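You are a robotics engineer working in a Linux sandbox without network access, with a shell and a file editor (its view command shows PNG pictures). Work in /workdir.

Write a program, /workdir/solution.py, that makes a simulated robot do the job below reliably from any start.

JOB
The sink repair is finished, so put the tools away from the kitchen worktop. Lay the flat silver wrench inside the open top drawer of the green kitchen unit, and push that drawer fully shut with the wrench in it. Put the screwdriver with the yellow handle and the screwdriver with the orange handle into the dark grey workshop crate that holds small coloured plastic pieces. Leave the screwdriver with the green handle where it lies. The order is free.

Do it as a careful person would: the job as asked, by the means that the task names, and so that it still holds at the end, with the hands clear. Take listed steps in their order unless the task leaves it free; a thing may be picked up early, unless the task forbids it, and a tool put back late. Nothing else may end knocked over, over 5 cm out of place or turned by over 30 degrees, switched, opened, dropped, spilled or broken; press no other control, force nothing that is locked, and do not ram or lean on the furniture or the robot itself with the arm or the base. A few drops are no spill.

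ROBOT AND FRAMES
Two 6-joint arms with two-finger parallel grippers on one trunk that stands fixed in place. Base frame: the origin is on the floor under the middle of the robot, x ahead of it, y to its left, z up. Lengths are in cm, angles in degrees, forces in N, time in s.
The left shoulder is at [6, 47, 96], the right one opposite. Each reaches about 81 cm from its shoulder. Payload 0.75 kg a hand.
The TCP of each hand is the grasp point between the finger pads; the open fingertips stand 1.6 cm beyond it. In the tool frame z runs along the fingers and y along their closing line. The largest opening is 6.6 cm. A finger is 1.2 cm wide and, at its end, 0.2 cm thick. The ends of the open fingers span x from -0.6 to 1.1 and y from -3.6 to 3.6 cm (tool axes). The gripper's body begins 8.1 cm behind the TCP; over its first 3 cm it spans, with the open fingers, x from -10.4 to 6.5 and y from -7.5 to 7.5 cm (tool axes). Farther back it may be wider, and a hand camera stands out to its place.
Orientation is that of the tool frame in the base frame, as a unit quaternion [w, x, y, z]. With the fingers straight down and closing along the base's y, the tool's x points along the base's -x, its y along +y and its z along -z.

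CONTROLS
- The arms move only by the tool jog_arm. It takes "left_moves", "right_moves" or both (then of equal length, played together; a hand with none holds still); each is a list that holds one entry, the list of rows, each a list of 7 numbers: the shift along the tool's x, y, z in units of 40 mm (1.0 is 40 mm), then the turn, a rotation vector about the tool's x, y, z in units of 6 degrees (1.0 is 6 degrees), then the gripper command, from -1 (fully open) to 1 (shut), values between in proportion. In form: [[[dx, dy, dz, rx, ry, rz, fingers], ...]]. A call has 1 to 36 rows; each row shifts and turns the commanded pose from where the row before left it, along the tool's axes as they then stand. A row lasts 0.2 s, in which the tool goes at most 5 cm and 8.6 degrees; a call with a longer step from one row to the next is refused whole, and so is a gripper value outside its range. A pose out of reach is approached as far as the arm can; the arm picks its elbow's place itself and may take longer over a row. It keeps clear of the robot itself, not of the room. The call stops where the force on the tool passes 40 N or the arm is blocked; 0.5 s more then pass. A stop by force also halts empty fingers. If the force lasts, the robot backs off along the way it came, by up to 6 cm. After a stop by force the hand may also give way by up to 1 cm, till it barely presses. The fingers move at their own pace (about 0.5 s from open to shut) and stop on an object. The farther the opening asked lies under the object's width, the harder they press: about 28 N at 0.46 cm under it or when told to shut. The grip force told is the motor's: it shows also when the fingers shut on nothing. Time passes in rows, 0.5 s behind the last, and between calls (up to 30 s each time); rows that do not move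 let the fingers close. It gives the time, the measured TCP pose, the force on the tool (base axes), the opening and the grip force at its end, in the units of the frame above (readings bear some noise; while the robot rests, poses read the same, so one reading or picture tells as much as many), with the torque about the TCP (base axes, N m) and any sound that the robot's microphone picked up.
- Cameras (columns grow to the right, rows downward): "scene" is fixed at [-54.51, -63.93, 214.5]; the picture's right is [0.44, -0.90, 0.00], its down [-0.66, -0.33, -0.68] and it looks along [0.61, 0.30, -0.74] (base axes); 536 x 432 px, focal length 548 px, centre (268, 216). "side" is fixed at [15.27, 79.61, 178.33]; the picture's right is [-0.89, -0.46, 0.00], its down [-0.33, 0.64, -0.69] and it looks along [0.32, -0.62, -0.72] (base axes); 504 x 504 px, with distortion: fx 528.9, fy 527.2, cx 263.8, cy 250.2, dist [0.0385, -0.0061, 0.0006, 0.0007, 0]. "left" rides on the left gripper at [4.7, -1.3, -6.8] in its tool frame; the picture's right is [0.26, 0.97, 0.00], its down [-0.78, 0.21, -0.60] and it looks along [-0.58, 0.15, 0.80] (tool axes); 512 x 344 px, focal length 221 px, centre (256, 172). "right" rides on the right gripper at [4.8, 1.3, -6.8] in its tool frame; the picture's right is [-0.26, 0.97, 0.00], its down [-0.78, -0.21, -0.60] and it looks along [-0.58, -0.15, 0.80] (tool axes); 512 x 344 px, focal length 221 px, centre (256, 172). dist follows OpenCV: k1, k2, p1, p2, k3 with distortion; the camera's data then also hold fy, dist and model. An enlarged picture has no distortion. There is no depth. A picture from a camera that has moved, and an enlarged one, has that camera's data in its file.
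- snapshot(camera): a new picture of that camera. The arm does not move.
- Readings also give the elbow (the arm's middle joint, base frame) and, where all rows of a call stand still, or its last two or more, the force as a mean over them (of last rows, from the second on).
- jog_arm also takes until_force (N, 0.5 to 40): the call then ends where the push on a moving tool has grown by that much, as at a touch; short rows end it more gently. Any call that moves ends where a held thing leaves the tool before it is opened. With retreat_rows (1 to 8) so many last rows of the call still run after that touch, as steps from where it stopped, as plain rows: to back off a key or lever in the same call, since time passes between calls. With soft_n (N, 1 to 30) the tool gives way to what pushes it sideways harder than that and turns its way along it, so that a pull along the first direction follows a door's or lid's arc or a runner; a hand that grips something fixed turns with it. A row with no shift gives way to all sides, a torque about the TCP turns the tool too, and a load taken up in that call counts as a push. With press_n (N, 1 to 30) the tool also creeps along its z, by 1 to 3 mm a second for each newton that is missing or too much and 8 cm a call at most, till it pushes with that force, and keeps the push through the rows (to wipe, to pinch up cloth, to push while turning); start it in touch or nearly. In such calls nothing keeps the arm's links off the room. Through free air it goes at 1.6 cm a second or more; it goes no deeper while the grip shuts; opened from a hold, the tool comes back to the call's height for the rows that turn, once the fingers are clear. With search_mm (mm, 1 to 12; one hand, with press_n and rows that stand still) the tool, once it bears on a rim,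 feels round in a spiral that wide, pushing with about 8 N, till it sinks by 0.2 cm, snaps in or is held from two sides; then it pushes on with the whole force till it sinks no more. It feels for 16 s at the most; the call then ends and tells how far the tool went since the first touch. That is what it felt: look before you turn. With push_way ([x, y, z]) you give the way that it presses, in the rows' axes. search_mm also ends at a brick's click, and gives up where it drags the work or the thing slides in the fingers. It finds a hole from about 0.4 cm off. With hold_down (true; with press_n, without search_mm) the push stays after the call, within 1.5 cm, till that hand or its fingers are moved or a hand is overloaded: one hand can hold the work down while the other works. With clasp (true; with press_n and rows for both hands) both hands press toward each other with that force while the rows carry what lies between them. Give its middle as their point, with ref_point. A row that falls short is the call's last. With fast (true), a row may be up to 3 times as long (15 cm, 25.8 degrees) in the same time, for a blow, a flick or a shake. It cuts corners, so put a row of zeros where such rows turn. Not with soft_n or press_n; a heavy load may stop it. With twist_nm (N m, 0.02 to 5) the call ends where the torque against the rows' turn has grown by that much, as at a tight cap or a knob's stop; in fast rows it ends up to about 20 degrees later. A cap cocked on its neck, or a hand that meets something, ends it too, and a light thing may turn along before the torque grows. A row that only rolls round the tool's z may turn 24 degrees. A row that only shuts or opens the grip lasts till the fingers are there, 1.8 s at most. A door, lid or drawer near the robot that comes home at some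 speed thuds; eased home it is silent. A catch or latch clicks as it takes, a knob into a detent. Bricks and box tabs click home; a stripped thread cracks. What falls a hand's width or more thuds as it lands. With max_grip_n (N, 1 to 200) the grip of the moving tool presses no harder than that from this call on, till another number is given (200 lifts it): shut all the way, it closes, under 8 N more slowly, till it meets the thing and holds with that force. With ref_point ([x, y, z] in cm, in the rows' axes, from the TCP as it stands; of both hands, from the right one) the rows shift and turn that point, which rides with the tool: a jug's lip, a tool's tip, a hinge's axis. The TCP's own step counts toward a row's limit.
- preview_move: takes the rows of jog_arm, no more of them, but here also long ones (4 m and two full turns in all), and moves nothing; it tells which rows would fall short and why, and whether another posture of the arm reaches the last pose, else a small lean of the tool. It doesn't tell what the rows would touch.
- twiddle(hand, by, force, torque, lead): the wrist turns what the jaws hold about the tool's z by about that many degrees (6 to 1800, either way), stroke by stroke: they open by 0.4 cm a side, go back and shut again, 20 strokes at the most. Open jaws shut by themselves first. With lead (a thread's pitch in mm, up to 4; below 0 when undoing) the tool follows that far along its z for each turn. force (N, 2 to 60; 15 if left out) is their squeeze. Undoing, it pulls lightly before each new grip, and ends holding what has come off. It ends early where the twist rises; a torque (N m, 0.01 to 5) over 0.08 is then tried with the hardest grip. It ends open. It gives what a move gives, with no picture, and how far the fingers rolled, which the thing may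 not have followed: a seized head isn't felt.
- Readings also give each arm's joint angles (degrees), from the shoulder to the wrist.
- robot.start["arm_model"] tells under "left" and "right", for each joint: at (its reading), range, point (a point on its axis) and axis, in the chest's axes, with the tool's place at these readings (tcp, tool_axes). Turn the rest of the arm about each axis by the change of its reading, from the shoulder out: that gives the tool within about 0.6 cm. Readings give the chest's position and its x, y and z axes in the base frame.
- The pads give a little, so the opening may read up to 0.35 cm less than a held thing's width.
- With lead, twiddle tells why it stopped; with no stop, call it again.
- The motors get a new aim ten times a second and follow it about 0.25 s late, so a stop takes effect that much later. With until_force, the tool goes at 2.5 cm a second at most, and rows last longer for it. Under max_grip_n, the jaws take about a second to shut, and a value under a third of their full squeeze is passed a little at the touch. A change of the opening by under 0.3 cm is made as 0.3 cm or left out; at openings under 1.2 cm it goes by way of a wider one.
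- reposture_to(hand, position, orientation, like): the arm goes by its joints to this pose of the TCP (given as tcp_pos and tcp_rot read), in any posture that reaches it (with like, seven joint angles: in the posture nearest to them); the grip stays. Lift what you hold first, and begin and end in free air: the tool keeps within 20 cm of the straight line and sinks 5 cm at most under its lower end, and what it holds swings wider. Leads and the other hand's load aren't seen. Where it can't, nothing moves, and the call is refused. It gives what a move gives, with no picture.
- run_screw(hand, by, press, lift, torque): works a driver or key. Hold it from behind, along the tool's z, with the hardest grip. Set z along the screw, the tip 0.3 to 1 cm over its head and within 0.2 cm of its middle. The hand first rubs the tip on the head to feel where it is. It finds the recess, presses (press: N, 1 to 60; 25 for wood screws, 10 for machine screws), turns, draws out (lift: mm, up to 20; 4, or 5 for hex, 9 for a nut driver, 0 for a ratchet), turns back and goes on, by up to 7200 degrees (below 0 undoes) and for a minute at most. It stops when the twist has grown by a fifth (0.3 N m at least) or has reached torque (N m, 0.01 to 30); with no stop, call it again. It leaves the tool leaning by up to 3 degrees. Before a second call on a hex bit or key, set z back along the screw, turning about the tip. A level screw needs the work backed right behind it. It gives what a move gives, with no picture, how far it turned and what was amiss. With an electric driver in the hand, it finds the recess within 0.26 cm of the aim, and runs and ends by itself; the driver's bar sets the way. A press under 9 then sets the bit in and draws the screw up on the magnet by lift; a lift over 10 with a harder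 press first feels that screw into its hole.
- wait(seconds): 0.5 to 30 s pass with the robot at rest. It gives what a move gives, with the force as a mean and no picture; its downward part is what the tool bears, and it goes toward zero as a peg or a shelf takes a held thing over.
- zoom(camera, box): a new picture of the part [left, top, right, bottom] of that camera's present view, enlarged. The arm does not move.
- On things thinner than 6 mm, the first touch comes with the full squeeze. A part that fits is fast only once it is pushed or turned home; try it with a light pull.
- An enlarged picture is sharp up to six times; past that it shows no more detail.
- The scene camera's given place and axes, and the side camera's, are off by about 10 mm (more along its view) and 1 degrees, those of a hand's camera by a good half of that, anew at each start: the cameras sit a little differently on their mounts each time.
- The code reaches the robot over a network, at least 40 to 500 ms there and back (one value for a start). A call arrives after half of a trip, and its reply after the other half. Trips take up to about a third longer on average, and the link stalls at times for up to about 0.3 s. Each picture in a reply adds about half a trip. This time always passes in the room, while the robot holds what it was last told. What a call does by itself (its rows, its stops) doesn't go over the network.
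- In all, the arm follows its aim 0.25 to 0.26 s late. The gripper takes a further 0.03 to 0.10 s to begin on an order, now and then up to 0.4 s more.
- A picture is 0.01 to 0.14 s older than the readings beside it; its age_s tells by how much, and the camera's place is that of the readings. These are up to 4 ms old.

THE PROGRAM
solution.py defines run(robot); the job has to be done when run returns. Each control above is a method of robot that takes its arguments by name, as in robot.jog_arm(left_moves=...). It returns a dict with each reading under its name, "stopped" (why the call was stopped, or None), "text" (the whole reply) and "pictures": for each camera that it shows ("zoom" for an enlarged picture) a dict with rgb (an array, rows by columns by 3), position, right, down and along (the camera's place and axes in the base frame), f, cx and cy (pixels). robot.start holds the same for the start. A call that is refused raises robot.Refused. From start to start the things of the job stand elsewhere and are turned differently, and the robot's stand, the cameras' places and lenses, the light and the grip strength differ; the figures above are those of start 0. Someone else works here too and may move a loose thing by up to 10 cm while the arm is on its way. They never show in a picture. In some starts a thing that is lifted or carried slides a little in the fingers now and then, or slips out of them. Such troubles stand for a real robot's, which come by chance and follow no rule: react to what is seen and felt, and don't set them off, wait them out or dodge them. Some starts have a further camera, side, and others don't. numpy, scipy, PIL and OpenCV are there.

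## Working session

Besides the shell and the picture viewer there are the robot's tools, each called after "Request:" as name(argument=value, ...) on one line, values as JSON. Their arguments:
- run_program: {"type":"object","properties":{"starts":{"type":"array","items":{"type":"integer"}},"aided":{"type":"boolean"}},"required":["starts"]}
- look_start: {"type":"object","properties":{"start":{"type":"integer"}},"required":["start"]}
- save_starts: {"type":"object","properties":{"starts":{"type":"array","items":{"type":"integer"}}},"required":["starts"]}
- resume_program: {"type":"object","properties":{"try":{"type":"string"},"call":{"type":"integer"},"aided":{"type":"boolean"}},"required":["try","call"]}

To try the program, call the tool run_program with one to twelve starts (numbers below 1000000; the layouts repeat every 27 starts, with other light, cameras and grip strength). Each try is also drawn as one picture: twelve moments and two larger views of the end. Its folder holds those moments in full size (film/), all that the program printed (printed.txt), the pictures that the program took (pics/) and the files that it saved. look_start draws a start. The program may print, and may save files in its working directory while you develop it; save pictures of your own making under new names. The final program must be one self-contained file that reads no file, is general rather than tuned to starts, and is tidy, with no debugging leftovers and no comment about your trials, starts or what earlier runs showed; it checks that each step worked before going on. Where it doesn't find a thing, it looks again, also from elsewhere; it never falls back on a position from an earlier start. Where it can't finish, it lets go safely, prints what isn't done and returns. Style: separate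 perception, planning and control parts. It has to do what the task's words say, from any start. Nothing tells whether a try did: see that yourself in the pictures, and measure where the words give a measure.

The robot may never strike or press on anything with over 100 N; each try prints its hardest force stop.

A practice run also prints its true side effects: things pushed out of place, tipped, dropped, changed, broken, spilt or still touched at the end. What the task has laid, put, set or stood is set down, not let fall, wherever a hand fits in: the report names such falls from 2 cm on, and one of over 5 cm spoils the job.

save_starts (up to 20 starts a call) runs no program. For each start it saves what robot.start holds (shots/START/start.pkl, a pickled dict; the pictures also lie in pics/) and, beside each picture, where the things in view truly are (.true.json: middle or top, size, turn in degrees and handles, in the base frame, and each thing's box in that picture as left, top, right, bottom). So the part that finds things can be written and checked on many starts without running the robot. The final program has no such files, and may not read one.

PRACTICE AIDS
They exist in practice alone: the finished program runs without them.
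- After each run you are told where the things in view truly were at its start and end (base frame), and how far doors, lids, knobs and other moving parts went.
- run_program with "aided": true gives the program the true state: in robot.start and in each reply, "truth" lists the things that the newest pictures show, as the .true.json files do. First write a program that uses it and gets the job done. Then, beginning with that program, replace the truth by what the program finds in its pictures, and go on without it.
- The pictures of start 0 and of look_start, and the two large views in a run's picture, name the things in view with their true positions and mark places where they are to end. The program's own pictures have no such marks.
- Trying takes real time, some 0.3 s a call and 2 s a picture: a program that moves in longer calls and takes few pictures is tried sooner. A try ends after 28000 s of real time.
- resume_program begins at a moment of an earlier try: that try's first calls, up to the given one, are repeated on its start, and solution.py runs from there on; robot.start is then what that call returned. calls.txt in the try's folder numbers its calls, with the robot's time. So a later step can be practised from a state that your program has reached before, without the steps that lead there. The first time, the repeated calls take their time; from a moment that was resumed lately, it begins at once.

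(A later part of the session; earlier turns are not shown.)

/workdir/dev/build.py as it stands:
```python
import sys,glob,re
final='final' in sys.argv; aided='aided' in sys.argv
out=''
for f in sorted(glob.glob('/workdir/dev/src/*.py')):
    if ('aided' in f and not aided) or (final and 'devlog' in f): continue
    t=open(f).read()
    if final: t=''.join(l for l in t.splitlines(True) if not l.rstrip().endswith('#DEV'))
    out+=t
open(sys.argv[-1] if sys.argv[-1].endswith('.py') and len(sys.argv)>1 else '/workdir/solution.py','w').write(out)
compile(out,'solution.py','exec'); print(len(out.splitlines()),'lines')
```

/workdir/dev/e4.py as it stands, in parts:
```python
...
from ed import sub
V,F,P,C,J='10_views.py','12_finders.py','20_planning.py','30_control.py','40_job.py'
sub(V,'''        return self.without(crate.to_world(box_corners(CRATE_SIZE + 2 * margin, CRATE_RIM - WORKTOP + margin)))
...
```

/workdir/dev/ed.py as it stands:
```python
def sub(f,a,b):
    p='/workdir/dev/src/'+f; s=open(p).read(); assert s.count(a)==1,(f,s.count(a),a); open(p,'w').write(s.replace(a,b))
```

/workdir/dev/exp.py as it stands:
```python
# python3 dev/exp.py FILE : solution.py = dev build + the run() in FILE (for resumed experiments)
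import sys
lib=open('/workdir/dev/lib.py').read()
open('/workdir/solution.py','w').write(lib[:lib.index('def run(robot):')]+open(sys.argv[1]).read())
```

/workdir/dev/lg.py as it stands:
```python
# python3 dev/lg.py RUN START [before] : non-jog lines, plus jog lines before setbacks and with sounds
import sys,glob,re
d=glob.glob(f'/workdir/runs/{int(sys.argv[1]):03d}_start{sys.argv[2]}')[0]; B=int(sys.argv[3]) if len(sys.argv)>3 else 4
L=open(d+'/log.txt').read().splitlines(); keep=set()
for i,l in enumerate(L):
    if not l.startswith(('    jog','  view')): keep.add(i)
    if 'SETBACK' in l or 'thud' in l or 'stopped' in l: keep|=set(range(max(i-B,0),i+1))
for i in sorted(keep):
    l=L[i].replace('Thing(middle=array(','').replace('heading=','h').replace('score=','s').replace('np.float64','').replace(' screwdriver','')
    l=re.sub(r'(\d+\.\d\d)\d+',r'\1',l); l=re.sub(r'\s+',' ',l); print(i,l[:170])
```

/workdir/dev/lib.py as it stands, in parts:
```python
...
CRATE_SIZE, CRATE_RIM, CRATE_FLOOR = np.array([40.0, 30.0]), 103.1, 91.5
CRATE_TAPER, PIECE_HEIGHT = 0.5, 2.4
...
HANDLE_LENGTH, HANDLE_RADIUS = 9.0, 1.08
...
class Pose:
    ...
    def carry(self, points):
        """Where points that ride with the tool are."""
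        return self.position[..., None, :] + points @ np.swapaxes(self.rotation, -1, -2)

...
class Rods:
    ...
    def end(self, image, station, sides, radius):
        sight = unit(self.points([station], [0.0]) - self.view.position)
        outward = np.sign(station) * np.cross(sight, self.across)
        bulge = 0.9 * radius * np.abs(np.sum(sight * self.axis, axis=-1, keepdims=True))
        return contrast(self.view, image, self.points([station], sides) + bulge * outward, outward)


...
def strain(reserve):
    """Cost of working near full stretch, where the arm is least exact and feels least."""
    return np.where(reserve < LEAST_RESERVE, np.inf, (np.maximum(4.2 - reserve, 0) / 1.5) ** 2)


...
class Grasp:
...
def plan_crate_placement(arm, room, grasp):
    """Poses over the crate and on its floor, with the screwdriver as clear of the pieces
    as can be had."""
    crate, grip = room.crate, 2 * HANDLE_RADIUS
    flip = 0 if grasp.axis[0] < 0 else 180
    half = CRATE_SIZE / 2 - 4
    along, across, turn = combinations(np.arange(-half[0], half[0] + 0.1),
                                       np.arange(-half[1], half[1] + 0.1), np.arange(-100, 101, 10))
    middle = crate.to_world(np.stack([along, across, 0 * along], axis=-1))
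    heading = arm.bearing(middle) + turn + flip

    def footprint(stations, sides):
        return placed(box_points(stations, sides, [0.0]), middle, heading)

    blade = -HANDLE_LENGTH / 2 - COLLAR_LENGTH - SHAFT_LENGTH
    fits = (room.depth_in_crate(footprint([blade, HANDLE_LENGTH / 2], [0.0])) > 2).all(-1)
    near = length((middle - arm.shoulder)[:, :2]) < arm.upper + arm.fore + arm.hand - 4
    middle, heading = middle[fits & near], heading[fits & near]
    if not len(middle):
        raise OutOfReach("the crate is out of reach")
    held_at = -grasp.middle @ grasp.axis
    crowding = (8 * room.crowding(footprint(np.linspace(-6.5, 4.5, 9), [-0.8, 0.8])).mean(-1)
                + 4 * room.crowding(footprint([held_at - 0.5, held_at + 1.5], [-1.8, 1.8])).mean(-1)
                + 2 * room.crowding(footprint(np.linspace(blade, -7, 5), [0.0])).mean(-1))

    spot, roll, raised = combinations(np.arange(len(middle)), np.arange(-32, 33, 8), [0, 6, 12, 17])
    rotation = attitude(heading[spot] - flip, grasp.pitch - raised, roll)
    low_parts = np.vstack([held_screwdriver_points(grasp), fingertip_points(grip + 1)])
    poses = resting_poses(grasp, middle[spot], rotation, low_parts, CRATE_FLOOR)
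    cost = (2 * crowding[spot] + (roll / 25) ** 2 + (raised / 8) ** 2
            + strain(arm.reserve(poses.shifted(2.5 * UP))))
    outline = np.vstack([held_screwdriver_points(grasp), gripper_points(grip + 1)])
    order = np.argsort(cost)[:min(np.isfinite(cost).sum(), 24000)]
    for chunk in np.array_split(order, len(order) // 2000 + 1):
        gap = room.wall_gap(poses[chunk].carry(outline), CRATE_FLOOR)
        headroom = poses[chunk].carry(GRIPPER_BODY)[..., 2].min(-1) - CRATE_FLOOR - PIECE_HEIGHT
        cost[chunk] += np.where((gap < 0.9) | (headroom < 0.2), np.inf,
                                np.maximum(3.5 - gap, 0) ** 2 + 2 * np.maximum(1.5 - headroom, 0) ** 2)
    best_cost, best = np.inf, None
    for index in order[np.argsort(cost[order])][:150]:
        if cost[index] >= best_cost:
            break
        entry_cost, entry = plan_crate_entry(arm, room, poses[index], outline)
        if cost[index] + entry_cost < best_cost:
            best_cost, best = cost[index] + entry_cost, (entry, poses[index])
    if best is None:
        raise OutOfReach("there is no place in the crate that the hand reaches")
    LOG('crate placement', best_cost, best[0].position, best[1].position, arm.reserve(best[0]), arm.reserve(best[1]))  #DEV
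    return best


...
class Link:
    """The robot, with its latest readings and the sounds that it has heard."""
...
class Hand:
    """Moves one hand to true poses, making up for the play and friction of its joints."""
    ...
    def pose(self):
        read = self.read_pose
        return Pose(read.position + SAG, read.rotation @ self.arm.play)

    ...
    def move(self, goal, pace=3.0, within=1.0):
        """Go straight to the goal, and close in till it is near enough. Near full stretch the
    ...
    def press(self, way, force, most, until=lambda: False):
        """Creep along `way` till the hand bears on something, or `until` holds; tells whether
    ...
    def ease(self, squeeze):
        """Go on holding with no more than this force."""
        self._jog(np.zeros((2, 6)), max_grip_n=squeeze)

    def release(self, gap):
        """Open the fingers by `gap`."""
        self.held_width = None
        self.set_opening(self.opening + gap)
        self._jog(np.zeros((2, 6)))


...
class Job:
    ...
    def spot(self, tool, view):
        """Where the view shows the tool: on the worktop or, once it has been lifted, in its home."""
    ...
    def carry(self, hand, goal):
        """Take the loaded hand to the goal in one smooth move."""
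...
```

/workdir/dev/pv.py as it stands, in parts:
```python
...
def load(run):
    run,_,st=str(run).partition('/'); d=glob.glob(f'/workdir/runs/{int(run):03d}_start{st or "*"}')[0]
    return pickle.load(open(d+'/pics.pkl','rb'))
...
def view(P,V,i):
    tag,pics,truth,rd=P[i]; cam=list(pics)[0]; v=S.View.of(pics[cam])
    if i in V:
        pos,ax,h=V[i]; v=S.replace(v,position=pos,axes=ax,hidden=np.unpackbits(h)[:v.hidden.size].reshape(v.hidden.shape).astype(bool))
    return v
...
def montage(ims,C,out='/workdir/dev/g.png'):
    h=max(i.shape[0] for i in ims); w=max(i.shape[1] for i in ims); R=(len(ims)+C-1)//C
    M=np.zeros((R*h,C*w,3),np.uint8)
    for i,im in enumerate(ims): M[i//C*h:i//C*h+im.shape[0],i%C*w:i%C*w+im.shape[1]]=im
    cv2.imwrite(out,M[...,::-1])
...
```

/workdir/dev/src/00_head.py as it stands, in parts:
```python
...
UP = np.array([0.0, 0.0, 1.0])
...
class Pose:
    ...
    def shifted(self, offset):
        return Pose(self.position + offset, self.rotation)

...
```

Request:
run_program(starts=[216,217,222,223,224,225,227,228])

```text
start 216: the program ran to its end; ended at 313 s after 187 calls; force stops 0; side effects: screwdriver was let fall 4 cm into its place; picture: runs/031_start216/film.png
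truly, at the start (base frame, cm): ten millimeter wrench middle [65.9, -30.6, 91.3], turned 99.0 degrees; top kitchen unit drawer inside top [54.8, -72.9, 76.8], turned -90.0 degrees; top kitchen unit drawer middle [48.2, -72.9, 78.7], slid to 32.0 (shut 0.0, open 47.5); screwdriver middle [52.0, -5.3, 92.1], turned 82.0 degrees; scrap crate middle [71.9, 42.9, 97.2], turned 85.0 degrees; screwdriver middle [52.0, 15.7, 92.1], turned 82.0 degrees; failed print middle [61.2, 46.9, 92.8], turned -117.0 degrees; failed print middle [63.3, 41.7, 92.8], turned -126.0 degrees; failed print middle [63.3, 56.7, 92.7], turned 27.0 degrees; failed print middle [64.7, 50.6, 92.8], turned -152.0 degrees; failed print middle [64.1, 29.3, 92.9], turned 168.0 degrees
truly, at the end (base frame, cm): ten millimeter wrench middle [77.4, -62.0, 77.0], turned 30.0 degrees; top kitchen unit drawer middle [80.2, -72.9, 78.7], slid to 0.0 (shut 0.0, open 47.5); screwdriver middle [70.0, 35.9, 93.6], turned 141.0 degrees; scrap crate middle [71.8, 43.0, 97.2], turned 85.0 degrees; screwdriver middle [70.9, 50.3, 92.7], turned 118.0 degrees
truly, parts that move: top kitchen unit drawer slides from 0 (shut) to 475 (open) mm: 320 at the start, 0 to 320 on the way, 0 at the end; toaster browning dial turns from 0 (shut) to 250 (open) degrees: 100 at the start, 100 to 100 on the way, 100 at the end; second kitchen unit drawer slides from 0 (shut) to 475 (open) mm: 0 at the start, 0 to 0 on the way, 0 at the end; toaster lever slides from 0 (shut) to 76 (open) mm: -0 at the start, -0 to -0 on the way, -0 at the end; third kitchen unit drawer slides from 0 (shut) to 475 (open) mm: 0 at the start, 0 to 0 on the way, 0 at the end

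start 217: the program ran to its end; ended at 364 s after 217 calls; force stops 2, the hardest at 40 N; side effects: none; picture: runs/031_start217/film.png
truly, at the start (base frame, cm): ten millimeter wrench middle [62.3, -42.7, 91.3], turned -20.0 degrees; top kitchen unit drawer inside top [54.8, -77.9, 76.8], turned -90.0 degrees; top kitchen unit drawer middle [48.2, -77.9, 78.7], slid to 32.0 (shut 0.0, open 47.5); screwdriver middle [52.0, -10.3, 92.1], turned 82.0 degrees; scrap crate middle [73.4, 39.9, 97.0], turned 11.0 degrees; screwdriver middle [52.0, 10.7, 92.1], turned 82.0 degrees; failed print middle [56.2, 47.9, 92.6], turned 7.0 degrees; failed print middle [58.1, 43.5, 92.6], turned 94.0 degrees; failed print middle [60.9, 49.0, 92.6], turned 174.0 degrees; failed print middle [60.3, 37.1, 92.6], turned 172.0 degrees; failed print middle [62.7, 41.7, 92.6], turned 15.0 degrees; failed print middle [61.3, 28.0, 92.6], turned 91.0 degrees
truly, at the end (base frame, cm): ten millimeter wrench middle [76.5, -70.5, 77.0], turned -2.0 degrees; top kitchen unit drawer middle [80.2, -77.9, 78.7], slid to 0.0 (shut 0.0, open 47.5); screwdriver middle [64.9, 40.9, 93.0], turned -174.0 degrees; scrap crate middle [73.2, 39.9, 97.0], turned 12.0 degrees; screwdriver middle [67.9, 40.9, 92.6], turned 39.0 degrees
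truly, parts that move: top kitchen unit drawer slides from 0 (shut) to 475 (open) mm: 320 at the start, -0 to 320.1 on the way, 0 at the end; toaster cancel button slides from 0 (shut) to 2 (open) mm: -0 at the start, -0 to -0 on the way, -0 at the end; second kitchen unit drawer slides from 0 (shut) to 475 (open) mm: 0 at the start, 0 to 0 on the way, 0 at the end

start 222: the program ran to its end; ended at 414 s after 215 calls; force stops 0; side effects: none; picture: runs/031_start222/film.png
truly, at the start (base frame, cm): ten millimeter wrench middle [65.6, -38.9, 91.3], turned 37.0 degrees; top kitchen unit drawer inside top [54.8, -72.8, 76.8], turned -90.0 degrees; top kitchen unit drawer middle [48.2, -72.8, 78.7], slid to 32.0 (shut 0.0, open 47.5); screwdriver middle [52.0, -5.3, 92.1], turned 82.0 degrees; scrap crate middle [77.0, 42.6, 97.0], turned -2.0 degrees; screwdriver middle [52.0, 15.7, 92.1], turned 82.0 degrees; failed print middle [62.9, 49.6, 92.6], turned 81.0 degrees; failed print middle [63.6, 42.9, 92.6], turned 158.0 degrees; failed print middle [62.5, 33.8, 92.6], turned 78.0 degrees; failed print middle [67.0, 46.8, 92.6], turned 2.0 degrees; failed print middle [66.8, 54.4, 92.6], turned 161.0 degrees
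truly, at the end (base frame, cm): ten millimeter wrench middle [76.4, -65.2, 77.0], turned 2.0 degrees; top kitchen unit drawer middle [80.2, -72.8, 78.7], slid to -0.0 (shut 0.0, open 47.5); screwdriver middle [68.7, 50.2, 92.6], turned 71.0 degrees; scrap crate middle [76.9, 42.6, 97.0], turned -2.0 degrees; screwdriver middle [66.9, 41.2, 94.9], turned -49.0 degrees
truly, parts that move: top kitchen unit drawer slides from 0 (shut) to 475 (open) mm: 320 at the start, 0 to 320.4 on the way, -0 at the end; toaster browning dial turns from 0 (shut) to 250 (open) degrees: 100 at the start, 100 to 100 on the way, 100 at the end; second kitchen unit drawer slides from 0 (shut) to 475 (open) mm: 0 at the start, 0 to 0 on the way, 0 at the end; third kitchen unit drawer slides from 0 (shut) to 475 (open) mm: 0 at the start, 0 to 0 on the way, 0 at the end; toaster lever slides from 0 (shut) to 76 (open) mm: -0 at the start, -0 to -0 on the way, -0 at the end
While trying to put the yellow screwdriver into the crate: it slipped out of the fingers.

start 223: the program ran to its end; ended at 312 s after 196 calls; force stops 0; side effects: none; picture: runs/031_start223/film.png
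truly, at the start (base frame, cm): ten millimeter wrench middle [76.8, -33.7, 91.3], turned 75.0 degrees; top kitchen unit drawer inside top [49.8, -72.8, 76.8], turned -90.0 degrees; top kitchen unit drawer middle [43.2, -72.8, 78.7], slid to 32.0 (shut 0.0, open 47.5); screwdriver middle [47.0, -5.3, 92.1], turned 82.0 degrees; scrap crate middle [76.2, 43.5, 97.2], turned 173.0 degrees; screwdriver middle [47.0, 15.7, 92.1], turned 82.0 degrees; failed print middle [60.4, 48.8, 92.8], turned 146.0 degrees; failed print middle [61.4, 44.0, 92.8], turned 45.0 degrees; failed print middle [61.3, 54.1, 92.7], turned -4.0 degrees; failed print middle [62.1, 35.3, 92.9], turned 115.0 degrees; failed print middle [65.9, 52.6, 92.7], turned -2.0 degrees; failed print middle [68.5, 45.7, 92.8], turned -24.0 degrees
truly, at the end (base frame, cm): ten millimeter wrench middle [70.2, -69.9, 77.0], turned -3.0 degrees; top kitchen unit drawer middle [75.2, -72.8, 78.7], slid to -0.0 (shut 0.0, open 47.5); screwdriver middle [70.2, 48.7, 95.0], turned 78.0 degrees; scrap crate middle [76.0, 43.3, 97.2], turned 174.0 degrees; screwdriver middle [68.2, 43.1, 92.8], turned -87.0 degrees
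truly, parts that move: top kitchen unit drawer slides from 0 (shut) to 475 (open) mm: 320 at the start, -0 to 320 on the way, -0 at the end; tap lever turns from 0 (shut) to 40 (open) degrees: -0 at the start, -0 to -0 on the way, -0 at the end; toaster browning dial turns from 0 (shut) to 250 (open) degrees: 100 at the start, 100 to 100 on the way, 100 at the end; toaster lever slides from 0 (shut) to 76 (open) mm: -0 at the start, -0 to -0 on the way, -0 at the end

start 224: the program ran to its end; ended at 291 s after 185 calls; force stops 0; side effects: none; picture: runs/031_start224/film.png
truly, at the start (base frame, cm): ten millimeter wrench middle [58.4, -35.7, 91.3], turned 59.0 degrees; top kitchen unit drawer inside top [49.8, -72.8, 76.8], turned -90.0 degrees; top kitchen unit drawer middle [43.2, -72.8, 78.7], slid to 32.0 (shut 0.0, open 47.5); screwdriver middle [47.0, -5.3, 92.1], turned 82.0 degrees; scrap crate middle [70.4, 43.6, 97.2], turned 10.0 degrees; screwdriver middle [47.0, 15.7, 92.1], turned 82.0 degrees; failed print middle [66.5, 45.3, 92.8], turned -3.0 degrees; failed print middle [65.5, 38.1, 92.8], turned 133.0 degrees; failed print middle [67.0, 51.5, 92.7], turned 159.0 degrees
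truly, at the end (base frame, cm): ten millimeter wrench middle [71.3, -60.8, 77.0], turned 31.0 degrees; top kitchen unit drawer middle [75.2, -72.8, 78.7], slid to 0.0 (shut 0.0, open 47.5); screwdriver middle [63.7, 47.1, 93.9], turned -154.0 degrees; scrap crate middle [70.4, 43.6, 97.2], turned 10.0 degrees; screwdriver middle [62.9, 41.3, 92.8], turned 71.0 degrees; failed print middle [53.4, 52.0, 92.7], turned 6.0 degrees; failed print middle [55.2, 47.5, 92.7], turned 93.0 degrees; failed print middle [58.1, 53.0, 92.7], turned 173.0 degrees
truly, parts that move: top kitchen unit drawer slides from 0 (shut) to 475 (open) mm: 320 at the start, -0 to 320 on the way, 0 at the end

start 225: the program ran to its end; ended at 295 s after 199 calls; force stops 0; side effects: none; picture: runs/031_start225/film.png
truly, at the start (base frame, cm): ten millimeter wrench middle [68.5, -44.8, 91.3], turned 108.0 degrees; top kitchen unit drawer inside top [54.8, -72.8, 76.8], turned -90.0 degrees; top kitchen unit drawer middle [48.2, -72.8, 78.7], slid to 32.0 (shut 0.0, open 47.5); screwdriver middle [52.0, -5.3, 92.1], turned 82.0 degrees; scrap crate middle [74.2, 43.3, 97.2], turned 10.0 degrees; screwdriver middle [52.0, 15.7, 92.1], turned 82.0 degrees
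truly, at the end (base frame, cm): ten millimeter wrench middle [76.3, -64.9, 77.0], turned 4.0 degrees; top kitchen unit drawer middle [80.2, -72.8, 78.7], slid to 0.0 (shut 0.0, open 47.5); screwdriver middle [67.8, 44.2, 95.0], turned -88.0 degrees; scrap crate middle [74.2, 43.3, 97.2], turned 10.0 degrees; screwdriver middle [67.1, 41.8, 92.8], turned -117.0 degrees
truly, parts that move: top kitchen unit drawer slides from 0 (shut) to 475 (open) mm: 320 at the start, 0 to 320.2 on the way, 0 at the end; toaster cancel button slides from 0 (shut) to 2 (open) mm: -0 at the start, -0 to -0 on the way, -0 at the end

start 227: the program ran to its end; ended at 370 s after 205 calls; force stops 0; side effects: none; picture: runs/031_start227/film.png
truly, at the start (base frame, cm): ten millimeter wrench middle [70.0, -42.7, 91.3], turned 50.0 degrees; top kitchen unit drawer inside top [54.8, -72.8, 76.8], turned -90.0 degrees; top kitchen unit drawer middle [48.2, -72.8, 78.7], slid to 32.0 (shut 0.0, open 47.5); screwdriver middle [52.0, -5.3, 92.1], turned 82.0 degrees; scrap crate middle [75.5, 43.0, 97.2], turned 19.0 degrees; screwdriver middle [52.0, 15.7, 92.1], turned 82.0 degrees; failed print middle [59.9, 44.4, 92.8], turned 102.0 degrees; failed print middle [62.9, 38.4, 92.9], turned 179.0 degrees; failed print middle [64.7, 43.3, 92.8], turned 23.0 degrees
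truly, at the end (base frame, cm): ten millimeter wrench middle [75.0, -65.5, 77.0], turned -1.0 degrees; top kitchen unit drawer middle [80.2, -72.8, 78.7], slid to 0.0 (shut 0.0, open 47.5); screwdriver middle [68.9, 43.2, 95.0], turned -71.0 degrees; scrap crate middle [75.5, 43.0, 97.2], turned 19.0 degrees; screwdriver middle [70.3, 42.0, 92.8], turned 49.0 degrees
truly, parts that move: top kitchen unit drawer slides from 0 (shut) to 475 (open) mm: 320 at the start, 0 to 320 on the way, 0 at the end; toaster cancel button slides from 0 (shut) to 2 (open) mm: -0 at the start, -0 to -0 on the way, -0 at the end; second kitchen unit drawer slides from 0 (shut) to 475 (open) mm: 0 at the start, 0 to 0 on the way, 0 at the end; toaster lever slides from 0 (shut) to 76 (open) mm: -0 at the start, -0 to -0 on the way, -0 at the end; third kitchen unit drawer slides from 0 (shut) to 475 (open) mm: 0 at the start, 0 to 0 on the way, 0 at the end

start 228: the program ran to its end; ended at 309 s after 181 calls; force stops 0; side effects: none; picture: runs/031_start228/film.png
truly, at the start (base frame, cm): ten millimeter wrench middle [64.9, -41.8, 91.3], turned 87.0 degrees; top kitchen unit drawer inside top [54.8, -67.8, 76.8], turned -90.0 degrees; top kitchen unit drawer middle [48.2, -67.8, 78.7], slid to 32.0 (shut 0.0, open 47.5); screwdriver middle [52.0, -0.3, 92.1], turned 82.0 degrees; scrap crate middle [75.8, 54.6, 97.0], turned -180.0 degrees; screwdriver middle [52.0, 20.7, 92.1], turned 82.0 degrees; failed print middle [59.4, 57.9, 92.6], turned 153.0 degrees; failed print middle [61.1, 53.3, 92.6], turned 52.0 degrees; failed print middle [62.9, 44.8, 92.6], turned 122.0 degrees; failed print middle [59.6, 63.4, 92.6], turned 3.0 degrees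; failed print middle [64.4, 62.4, 92.6], turned 6.0 degrees
truly, at the end (base frame, cm): ten millimeter wrench middle [77.5, -61.3, 77.0], turned 1.0 degrees; top kitchen unit drawer middle [80.2, -67.8, 78.7], slid to 0.0 (shut 0.0, open 47.5); screwdriver middle [67.6, 58.4, 93.7], turned 12.0 degrees; scrap crate middle [75.8, 54.6, 97.0], turned -180.0 degrees; screwdriver middle [68.2, 52.9, 93.4], turned 145.0 degrees; failed print middle [59.6, 63.4, 92.6], turned 3.0 degrees
truly, parts that move: top kitchen unit drawer slides from 0 (shut) to 475 (open) mm: 320 at the start, -0 to 320.7 on the way, 0 at the end; toaster cancel button slides from 0 (shut) to 2 (open) mm: -0 at the start, -0 to -0 on the way, -0 at the end; third kitchen unit drawer slides from 0 (shut) to 475 (open) mm: 0 at the start, 0 to 0 on the way, 0 at the end
```

```bash
cd /workdir && for d in runs/031_* runs/025_* runs/024_start101; do echo -n "${d:5}: "; grep -E "^(laid|crate placement|SETBACK)" $d/log.txt | sed -E 's/crate placement ([0-9.]+).*/c\1/; s/laid \[.* (-?[0-9.]+) *\]/z\1/; s/SETBACK.*/!!/' | tr '\n' ' '; echo; done; grep -n -E "^laid|^crate placement|^check|^carry" runs/031_start216/log.txt | sed 's/np.float64//g' | cut -c1-220 | tail -9
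```

```text
031_start216: z-0.2 c12.92 z1.65 z-0.02 c11.69 z0.05 
031_start217: z-0.38 c7.37 z-0.61 z-0.14 c11.20 z-0.02 
031_start222: z-0.57 c18.30 z2.27 z0.12 c17.94 !! c17.74 z1.7 
031_start223: z0.48 c4.57 z-0.77 z-0.15 c14.00 z1.71 
031_start224: z-0.5 c9.18 z1.72 z0.05 c14.64 z1.17 
031_start225: z-0.4 c13.45 z1.79 z-0.03 c16.59 z1.19 
031_start227: z0.14 c14.36 z0.26 z-0.2 c18.45 z0.8 
031_start228: z-0.48 c5.97 z-0.41 c17.46 z0.88 
025_start151: z-0.61 c34.59 !! c36.69 z0.68 z0.07 c33.56 z0.82 
025_start156: z-0.44 c10.02 z0.26 z-0.06 c17.95 z0.46 
025_start167: z-0.13 c3.22 z0.49 z-0.22 c11.48 z1.09 
025_start178: z-0.37 c28.92 z1.09 z0.07 c36.10 z1.26 
024_start101: z0.11 c11.56 z1.72 z-0.26 c11.89 z1.03 
97:crate placement 12.92 [ 70.61  51.94 109.02] [73.6  52.17 93.59] 2.32 3.15
113:carry [ 62.02  22.38 109.02] [ 70.61  51.94 109.02]
123:laid [0.63 0.43 1.65]
132:check Thing(middle=array([74.74, 52.76, 94.76]), heading=(33.17428520436908), score=1.0) Thing(middle=array([74.1 , 52.36, 93.78]), heading=(28.94570364159148), score=(0.7488355023121973)) 0.75
165:laid [-0.01  0.32 -0.02]
186:crate placement 11.69 [ 69.07  33.95 108.81] [72.01 33.34 93.76] 2.19 2.87
204:carry [ 63.56  19.56 108.81] [ 69.07  33.95 108.81]
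215:laid [ 0.55 -0.22  0.05]
224:check Thing(middle=array([73.78, 32.18, 92.88]), heading=(-41.137987905672546), score=1.0) Thing(middle=array([73.64, 32.48, 93.78]), heading=(-45.44024608167254), score=(0.6463359196980795)) 0.65
```

```bash
cd /workdir && sed -n '114,130p;205,222p' runs/031_start216/log.txt | cut -c1-130; python3 - <<'EOF'
import sys; sys.path.insert(0,'/workdir/dev')
import pv,cv2,numpy as np
P,V=pv.load('31/216')
idx=[i for i,p in enumerate(P) if p[0].startswith('check') and 'screw' in p[0] and i in V]
print(idx)
ims=[cv2.resize(pv.view(P,V,i).rgb[30:230,130:400],None,fx=2.2,fy=2.2,interpolation=cv2.INTER_CUBIC) for i in idx]
pv.montage(ims,len(ims))
EOF
```

```text
    jog 155.60 l 21  [70.0, 52.03, 110.15] F [-30.2, -2.1, -14.5] w 2.19 g7 res 2.8 
    jog 158.10 l 7  [73.68, 52.59, 97.01] F [-34.3, -1.5, -7.1] w 2.19 g7 res 2.1 
    jog 159.40 l 3 {'press_n': 3} [73.96, 52.62, 96.89] F [8.3, 1.1, 6.9] w 2.19 g7 res 2.1 
    jog 160.70 l 3 {'press_n': 3} [74.04, 52.65, 96.1] F [15.3, 1.5, 8.9] w 2.19 g7 res 2.4 
    jog 162.00 l 3 {'press_n': 3} [74.09, 52.64, 96.03] F [21.9, 2.2, 9.9] w 2.19 g7 res 2.4 
    jog 163.30 l 3 {'press_n': 3} [74.06, 52.63, 96.0] F [-6.9, -0.9, 2.3] w 2.19 g7 res 2.4 
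    jog 164.70 l 3 {'press_n': 3} [74.22, 52.61, 95.72] F [21.6, 2.4, 12.3] w 2.21 g8 res 2.4 
    jog 166.00 l 3 {'press_n': 3} [74.23, 52.6, 95.68] F [6.4, 0.7, 5.3] w 2.19 g8 res 2.5 
    jog 167.30 l 3 {'press_n': 3} [74.23, 52.6, 95.64] F [27.4, 1.6, 13.7] w 2.19 g7 res 2.6 
laid [0.63 0.43 1.65]
    jog 169.40 l 1  [74.24, 52.62, 95.72] F [-3.0, 0.4, -1.4] w 3.18 g0 res 2.6 
    jog 170.50 l 2  [74.24, 52.62, 95.72] F [-2.6, -0.2, -0.4] w 3.18 g0 res 2.6 
    jog 172.10 l 4  [73.26, 52.45, 95.06] F [2.1, -0.2, -5.8] w 3.20 g1 res 2.6 
    jog 173.60 l 4  [73.6, 52.59, 98.19] F [-4.7, 0.0, -9.4] w 3.18 g0 res 2.3 
    jog 175.90 l 8  [70.64, 52.01, 109.79] F [2.1, 0.8, -6.6] w 3.18 g0 res 2.2 
    jog 177.00 l 1  [70.65, 51.94, 109.87] F [7.8, 0.6, -3.5] w 6.59 g0 res 2.2 
    jog 179.00 l 6  [59.05, 51.38, 112.62] F [24.5, 1.5, 10.0] w 6.59 g0 res 4.7 
    jog 284.30 l 16  [68.59, 34.29, 110.95] F [-30.3, 2.1, -14.7] w 2.19 g7 res 2.4 
    jog 285.60 l 3  [69.07, 34.06, 109.32] F [-27.5, 3.7, -10.3] w 2.19 g7 res 2.1 
    jog 288.10 l 7  [72.03, 33.37, 97.18] F [-32.9, 4.1, -7.6] w 2.19 g6 res 2.1 
    jog 289.40 l 3 {'press_n': 3} [72.28, 33.27, 96.83] F [10.7, -1.2, 5.6] w 2.19 g7 res 2.1 
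    jog 290.70 l 3 {'press_n': 3} [72.25, 33.26, 95.8] F [13.3, -0.7, 7.0] w 2.19 g7 res 2.3 
    jog 292.00 l 3 {'press_n': 3} [72.28, 33.25, 95.1] F [12.6, -1.2, 5.9] w 2.19 g7 res 2.5 
    jog 293.30 l 3 {'press_n': 3} [72.35, 33.21, 94.56] F [11.1, -1.1, 6.9] w 2.21 g7 res 2.7 
    jog 294.60 l 3 {'press_n': 3} [72.54, 33.13, 94.22] F [20.3, -0.6, 10.0] w 2.19 g7 res 2.8 
    jog 295.90 l 3 {'press_n': 3} [72.55, 33.12, 94.22] F [8.2, -1.9, 9.4] w 2.19 g6 res 2.8 
    jog 297.20 l 3 {'press_n': 3} [72.56, 33.12, 94.21] F [7.3, 0.0, 9.0] w 2.19 g6 res 2.8 
laid [ 0.55 -0.22  0.05]
    jog 298.70 l 1  [72.54, 33.15, 93.96] F [15.2, -1.9, 2.3] w 3.18 g0 res 2.9 
    jog 299.80 l 2  [72.54, 33.15, 93.97] F [14.3, -2.5, 2.3] w 3.18 g0 res 2.9 
    jog 301.30 l 4  [71.68, 33.29, 93.94] F [-10.0, 1.0, -6.9] w 3.18 g0 res 2.8 
    jog 302.80 l 4  [71.86, 33.08, 96.33] F [1.4, -0.6, -6.9] w 3.18 g0 res 2.6 
    jog 305.30 l 9  [68.95, 33.91, 109.33] F [-4.5, -0.3, -10.0] w 3.18 g0 res 2.5 
    jog 306.40 l 1  [68.93, 33.99, 109.54] F [-5.3, -0.5, -10.1] w 6.59 g0 res 2.4 
    jog 308.30 l 6  [58.49, 35.64, 110.9] F [22.5, -4.8, 8.9] w 6.59 g0 res 5.7 
[17, 29]
```

View /workdir/dev/g.png

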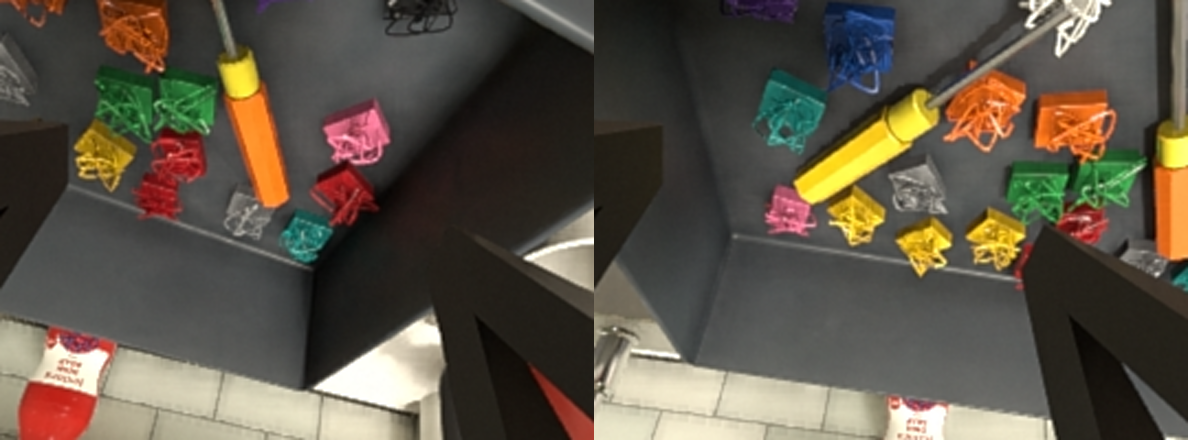

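```bash
cd /workdir && grep -E " 16[67]\.[0-9] s" runs/031_start216/calls.txt; cat > dev/x_set.py <<'EOF'
def run(robot):
    link=Link(robot)
    hand=Hand.__new__(Hand); hand.link=link; hand.side='left'; hand.fingers=1.0; hand.held_width=2.19
    class A:
        play=np.eye(3); shoulder=np.array([6,47,96.])
        def reserve(s,p): return 3.0
    hand.arm=A(); link.hands={'left':hand}
    def show(t):
        r=link.readings; T=r.get('truth') or []
        print(t, np.round(hand.pose.position,2), r['left_width'], r['left_grasp_force'])
    def truth():
        r=robot.snapshot(camera='left'); T=r['truth']; T=T['things'] if isinstance(T,dict) else T
        print([np.round(t['centre'],1).tolist() for t in T if t['name']=='screwdriver' and t['centre'][1]>25])
    p0=hand.pose; show('start'); truth()
    try:
        hand.ease(1.5); show('eased'); truth()
        print(hand.press(-UP,3,most=3)); show('pressed'); truth()
    except Dropped: show('dropped')
    hand.release(1.0); truth()
    hand.move(hand.pose.shifted([-1,0,4]),pace=1.0)
EOF
python3 dev/exp.py dev/x_set.py
```

```text
100 166.0 s jog_arm
101 167.3 s jog_arm
```

Request:
resume_program(try="031_start216", call=101, aided=true)

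```text
start 216: the program ran to its end; ended at 179 s after 11 calls; force stops 0; side effects: screwdriver was let fall 3 cm into its place; picture: runs/032_start216/film.png
truly, at the start (base frame, cm): ten millimeter wrench middle [65.9, -30.6, 91.3], turned 99.0 degrees; top kitchen unit drawer inside top [54.8, -72.9, 76.8], turned -90.0 degrees; top kitchen unit drawer middle [48.2, -72.9, 78.7], slid to 32.0 (shut 0.0, open 47.5); screwdriver middle [52.0, -5.3, 92.1], turned 82.0 degrees; scrap crate middle [71.9, 42.9, 97.2], turned 85.0 degrees; screwdriver middle [52.0, 15.7, 92.1], turned 82.0 degrees; failed print middle [61.2, 46.9, 92.8], turned -117.0 degrees; failed print middle [63.3, 41.7, 92.8], turned -126.0 degrees; failed print middle [63.3, 56.7, 92.7], turned 27.0 degrees; failed print middle [64.7, 50.6, 92.8], turned -152.0 degrees; failed print middle [64.1, 29.3, 92.9], turned 168.0 degrees
truly, at the end (base frame, cm): ten millimeter wrench middle [77.4, -62.0, 77.0], turned 30.0 degrees; top kitchen unit drawer middle [80.2, -72.9, 78.7], slid to 0.0 (shut 0.0, open 47.5); screwdriver middle [52.0, -5.3, 92.1], turned 82.0 degrees; scrap crate middle [71.9, 42.9, 97.2], turned 85.0 degrees; screwdriver middle [71.0, 51.1, 92.7], turned -92.0 degrees; failed print middle [72.0, 57.7, 92.7], turned -43.0 degrees; failed print middle [74.0, 47.2, 92.8], turned -90.0 degrees; failed print middle [78.2, 47.9, 92.8], turned -163.0 degrees; failed print middle [76.7, 58.9, 92.7], turned 58.0 degrees; failed print middle [80.9, 53.5, 92.7], turned -92.0 degrees; failed print middle [75.1, 44.0, 92.8], turned -85.0 degrees; failed print middle [64.7, 50.6, 92.8], turned -152.0 degrees; failed print middle [70.3, 44.3, 92.8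], turned 100.0 degrees; failed print middle [82.1, 58.2, 92.7], turned -93.0 degrees; failed print middle [63.3, 56.7, 92.7], turned 27.0 degrees; failed print middle [83.4, 46.6, 92.8], turned -179.0 degrees
truly, parts that move: top kitchen unit drawer slides from 0 (shut) to 475 (open) mm: 320 at the start, 0 to 320 on the way, 0 at the end; toaster browning dial turns from 0 (shut) to 250 (open) degrees: 100 at the start, 100 to 100 on the way, 100 at the end; second kitchen unit drawer slides from 0 (shut) to 475 (open) mm: 0 at the start, 0 to 0 on the way, 0 at the end; toaster lever slides from 0 (shut) to 76 (open) mm: -0 at the start, -0 to -0 on the way, -0 at the end; third kitchen unit drawer slides from 0 (shut) to 475 (open) mm: 0 at the start, 0 to 0 on the way, 0 at the end
start [74.25 52.6  95.25] 2.19 7.3
[[70.8, 50.8, 96.3]]
eased [74.28 52.6  95.24] 2.21 3.3
[[70.8, 50.9, 96.3]]
True
pressed [74.3  52.59 95.22] 2.21 2.1
[[70.8, 50.9, 96.4]]
[[71.0, 51.1, 92.7]]
```

```bash
cd /workdir && cat > dev/e5.py <<'EOF'
import sys; sys.path.insert(0,'/workdir/dev')
from ed import sub
P='20_planning.py'
sub(P,'''    held_at = -grasp.middle @ grasp.axis
    crowding = (8 * room.crowding(footprint(np.linspace(-6.5, 4.5, 9), [-0.8, 0.8])).mean(-1)
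                + 4 * room.crowding(footprint([held_at - 0.5, held_at + 1.5], [-1.8, 1.8])).mean(-1)
                + 2 * room.crowding(footprint(np.linspace(blade, -7, 5), [0.0])).mean(-1))
''','''    held_at = -grasp.middle @ grasp.axis
    under_handle, under_fingers, under_shaft, round_butt = (
        room.crowding(footprint(stations, sides)).mean(-1) for stations, sides in [
            (np.linspace(-6.5, 4.5, 9), [-0.8, 0.8]), ([held_at - 0.5, held_at + 1.5], [-1.8, 1.8]),
            (np.linspace(blade, -7, 5), [0.0]), ([3.5, 5.5], [-1.0, 1.0])])
    crowding = 16 * under_handle + 8 * under_fingers + 4 * under_shaft
    propped = np.minimum(2 * (under_fingers + round_butt), 1.0)
''')
sub(P,'''    cost = (2 * crowding[spot] + (roll / 25) ** 2 + (raised / 8) ** 2
            + strain(arm.reserve(poses.shifted(2.5 * UP))))
''','''    centre = poses.carry((grasp.middle - HANDLE_LENGTH / 2 * grasp.axis)[None])[:, 0]
    fall = centre[:, 2] - CRATE_FLOOR - HANDLE_RADIUS + PIECE_HEIGHT * propped[spot]
    cost = (crowding[spot] + (roll / 25) ** 2 + (raised / 12) ** 2 + 0.1 * fall ** 4
            + strain(arm.reserve(poses.shifted(2.5 * UP))))
''')
sub(P,'''    as can be had."""
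    crate, grip''','''    as can be had, and so level that it hardly falls even if a piece props up one end."""
    crate, grip''')
sub(P,"arm.reserve(best[0]), arm.reserve(best[1]))  #DEV","arm.reserve(best[0]), arm.reserve(best[1]), 'fall', fall[chosen], 'raised', raised[chosen], 'roll', roll[chosen], 'crowding', crowding[spot[chosen]])  #DEV")
sub(P,'''(entry, poses[index])
''','''(entry, poses[index])
            chosen = index  #DEV
''')
EOF
cp dev/lib.py dev/lib_old.py; python3 dev/e5.py && python3 dev/build.py dev/lib.py; python3 dev/lg.py 31 222 2 | grep -B4 -A4 SETBACK | cut -c1-150; grep -B1 "force on the tool passed" runs/031_start217/log.txt | cut -c1-120; sed -n 1,60p dev/t_plan.py
```

```text
1868 lines
197 grip 2.13
202  jog 321.30 l 2 [58.41, 6.35, 94.02] F [0.2, 0.8, 0.2] w 2.21 g5 res 5.2 
203 carry [ 61.4 28.02 113.13] [ 71.97 47.1 109.13]
204  jog 324.40 l 21 [59.6, 16.61, 103.03] F [5.9, -3.2, 3.2] w 0.00 g0 res 7.4 ['stopped in row 6 (left hand): the held thing left the tool; the comm
205 SETBACK it slipped out of the fingers
206 ===== put the yellow into the crate
213 search yellow [61.06 8.97 92.08] [61.22, 8.99, 92.08]), h(-11.74), s(0.86)) 0.20
214 twin [61.02, 8.88, 92.08]), h(-8.0), s(0.80)) 0.81
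215 scene error [-0.73 -0.38 0. ] [[76.65, 41.32, 91. ]), h(-1.10), s(0.80)), [76.48, 41.25, 91. ]), h(-0.82), s(0.84))]
    jog 112.30 r 3 {'press_n': 3} [58.16, -93.74, 79.72] F [-10.6, 7.8, 7.5] w 0.00 g26 res 3.8 
    jog 113.80 r 3 {'press_n': 3} [58.05, -94.16, 79.67] F [5.3, -6.3, -1.7] w 0.00 g0 res 3.4 ['stopped in row 3 (right
--
grip 2.10
    jog 163.50 l 2  [56.3, 11.45, 92.4] F [-2.7, 2.0, 2.7] w 2.10 g33 res 4.6 ['stopped in row 2 (left hand): the force 
import sys,time,pickle,numpy as np
sys.path.insert(0,'/workdir/dev'); import truth, lib as S
np.set_printoptions(precision=0,suppress=True)
def desc(g):
    return 'None' if g is None else 'c%.1f p%d k%d r%d'%(g.cost,g.pitch,g.skew,np.degrees(np.arcsin(g.pose.rotation[2,1])))
def route(arm,room,tool,g,goal):
    t0=time.time(); st=g.pose.shifted(tool.lift*S.UP); r=S.plan_route(arm,room,st,goal,np.vstack([S.gripper_points(2.),tool.outline(g)]),True); T['route'].append(time.time()-t0)
    w=S.sample_way(st,*r); return 'v%d h%d'%(len(r)-1,S.length(np.diff(w.position,axis=0))@room.hazard(w.position[1:]))
T={'route':[],'crate':[],'relay':[]}; sd=S.SCREWDRIVERS[0]
for n in map(int,sys.argv[1:]) if len(sys.argv)>1 else range(27):
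    st=pickle.load(open(f'shots/{n}/start.pkl','rb')); o=truth.parse(S,truth.things(n)); o['crate'].middle[2]=91
    L,R=[S.ArmModel(st['arm_model'][k],np.array(st['chest position'])) for k in('left','right')]
    room=S.Room(o['edge']+.7,o['crate'],o['drawer']); out='%2d'%n
    try:
        g=S.plan_wrench_grasp(R,room,o['wrench']); top,rest=S.plan_drawer_placement(R,room,g); out+=' W '+desc(g)+' '+route(R,room,S.WRENCH,g,top)
    except S.Setback as e: out+=' W '+str(e)
    room.drawer=None
    for c in('orange','yellow'):
        try:
            th=o[c]; g=S.plan_screwdriver_grasp(L,room,th); out+=' | '+desc(g)
            if (g is None or g.cost>4.5) and th.middle[1]<8:
                gr=S.plan_screwdriver_grasp(R,room,th); t0=time.time(); p=S.plan_relay(R,L,room,gr); T['relay'].append(time.time()-t0)
                th=S.Thing(p.carry(gr.middle[None])[0],S.heading_of(p.rotation@gr.axis)); g=S.plan_screwdriver_grasp(L,room,th)
                out+=" R%.0f i%.1f y%.0f h%.0f r%.0f>"%(gr.cost,th.middle[0]-room.edge,th.middle[1],th.heading,np.degrees(np.arcsin(p.rotation[2,1])))+desc(g)
            d=S.plan_draw_in(L,room,g.pose,g); out+=" d%.1f,%.0f"%tuple((d.position-g.pose.position)[:2]); g=S.replace(g,pose=d); t0=time.time(); e,r=S.plan_crate_placement(L,room,g,S.Clutter()); T['crate'].append(time.time()-t0); out+=' C%.0f '%(float(S.LOG.lines[-1].split()[2])-14)+route(L,room,sd,g,e)
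        except S.Setback as e: out+=' !'+str(e)
    print(out)
print({k:(round(np.mean(v),1),round(max(v),1)) for k,v in T.items() if v})
```

```bash
cd /workdir && sed -i 's/room=S.Room(o\[.edge.\]+.7,o\[.crate.\],o\[.drawer.\])/room=S.Room(o["edge"]+.7,o["crate"],o["drawer"],S.Clutter()); room.clutter.map[:]=0.1/; s/S.plan_crate_placement(L,room,g,S.Clutter())/S.plan_crate_placement(L,room,g)/' dev/t_plan.py && sed -i "s/out+=' C%.0f '%(float(S.LOG.lines\[-1\].split()\[2\])-14)+route(L,room,sd,g,e)/w=S.LOG.lines[-1].split(); out+=' C%.0f f%s ra%s ro%s '%(float(w[2]),w[-7],w[-5],w[-3])/" dev/t_plan.py && (python3 dev/t_plan.py $(seq 0 13) > /tmp/a.txt & python3 dev/t_plan.py $(seq 14 26) > /tmp/b.txt; wait); cat /tmp/a.txt /tmp/b.txt | python3 -c "
import sys,re
for l in sys.stdin: print(l[:2], re.findall(r'C\d+ f\S+ ra\d+ ro-?\d+|![^|]*',l))"
```

```text
 0 ['C9 f1.20 ra0 ro-8', 'C7 f1.89 ra6 ro0']
 1 ['C5 f1.89 ra6 ro0', 'C5 f1.89 ra6 ro0']
 2 ['C18 f1.86 ra6 ro-16', 'C14 f1.88 ra6 ro-8']
 3 ['C18 f1.88 ra6 ro8', 'C14 f1.88 ra6 ro8']
 4 ['C5 f1.89 ra6 ro0', 'C5 f1.89 ra6 ro0']
 5 ['C5 f1.89 ra6 ro0', 'C5 f1.89 ra6 ro0']
 6 ['C9 f1.88 ra6 ro8', 'C8 f1.89 ra6 ro0']
 7 ['C8 f1.89 ra6 ro0', 'C6 f1.89 ra6 ro0']
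 8 ['C4 f0.96 ra0 ro0', 'C5 f1.89 ra6 ro0']
 9 ['C5 f1.88 ra6 ro8', 'C5 f1.89 ra6 ro0']
10 ['C7 f1.88 ra6 ro-8', 'C7 f1.88 ra6 ro-8']
11 ['C6 f1.89 ra6 ro0', 'C5 f1.89 ra6 ro0']
12 ['C7 f1.88 ra6 ro-8', 'C7 f1.88 ra6 ro-8']
13 ['C6 f1.88 ra6 ro-8', 'C5 f1.89 ra6 ro0']
{' []
14 ['C13 f1.88 ra6 ro-8', 'C11 f1.88 ra6 ro8']
15 ['C4 f0.96 ra0 ro0', 'C4 f0.96 ra0 ro0']
16 ['C28 f2.02 ra6 ro24', 'C22 f1.88 ra6 ro8']
17 ['C12 f1.88 ra6 ro-8', 'C10 f1.89 ra6 ro0']
18 ['C10 f1.86 ra6 ro16', 'C8 f1.89 ra6 ro0']
19 ['C18 f1.86 ra6 ro16', 'C18 f1.82 ra6 ro16']
20 ['C8 f1.88 ra6 ro8', 'C6 f1.88 ra6 ro8']
21 ['C7 f1.89 ra6 ro0', 'C6 f1.89 ra6 ro0']
22 ['C18 f1.88 ra6 ro8', 'C16 f1.88 ra6 ro-8']
23 ['C13 f1.88 ra6 ro-8', 'C12 f1.88 ra6 ro-8']
24 ['C6 f1.88 ra6 ro-8', 'C6 f1.88 ra6 ro-8']
25 ['C9 f1.88 ra6 ro8', 'C9 f1.88 ra6 ro-8']
26 ['C5 f1.89 ra6 ro0', 'C5 f1.89 ra6 ro0']
{' []
```

```bash
cd /workdir && python3 dev/build.py
```

```text
1868 lines
```

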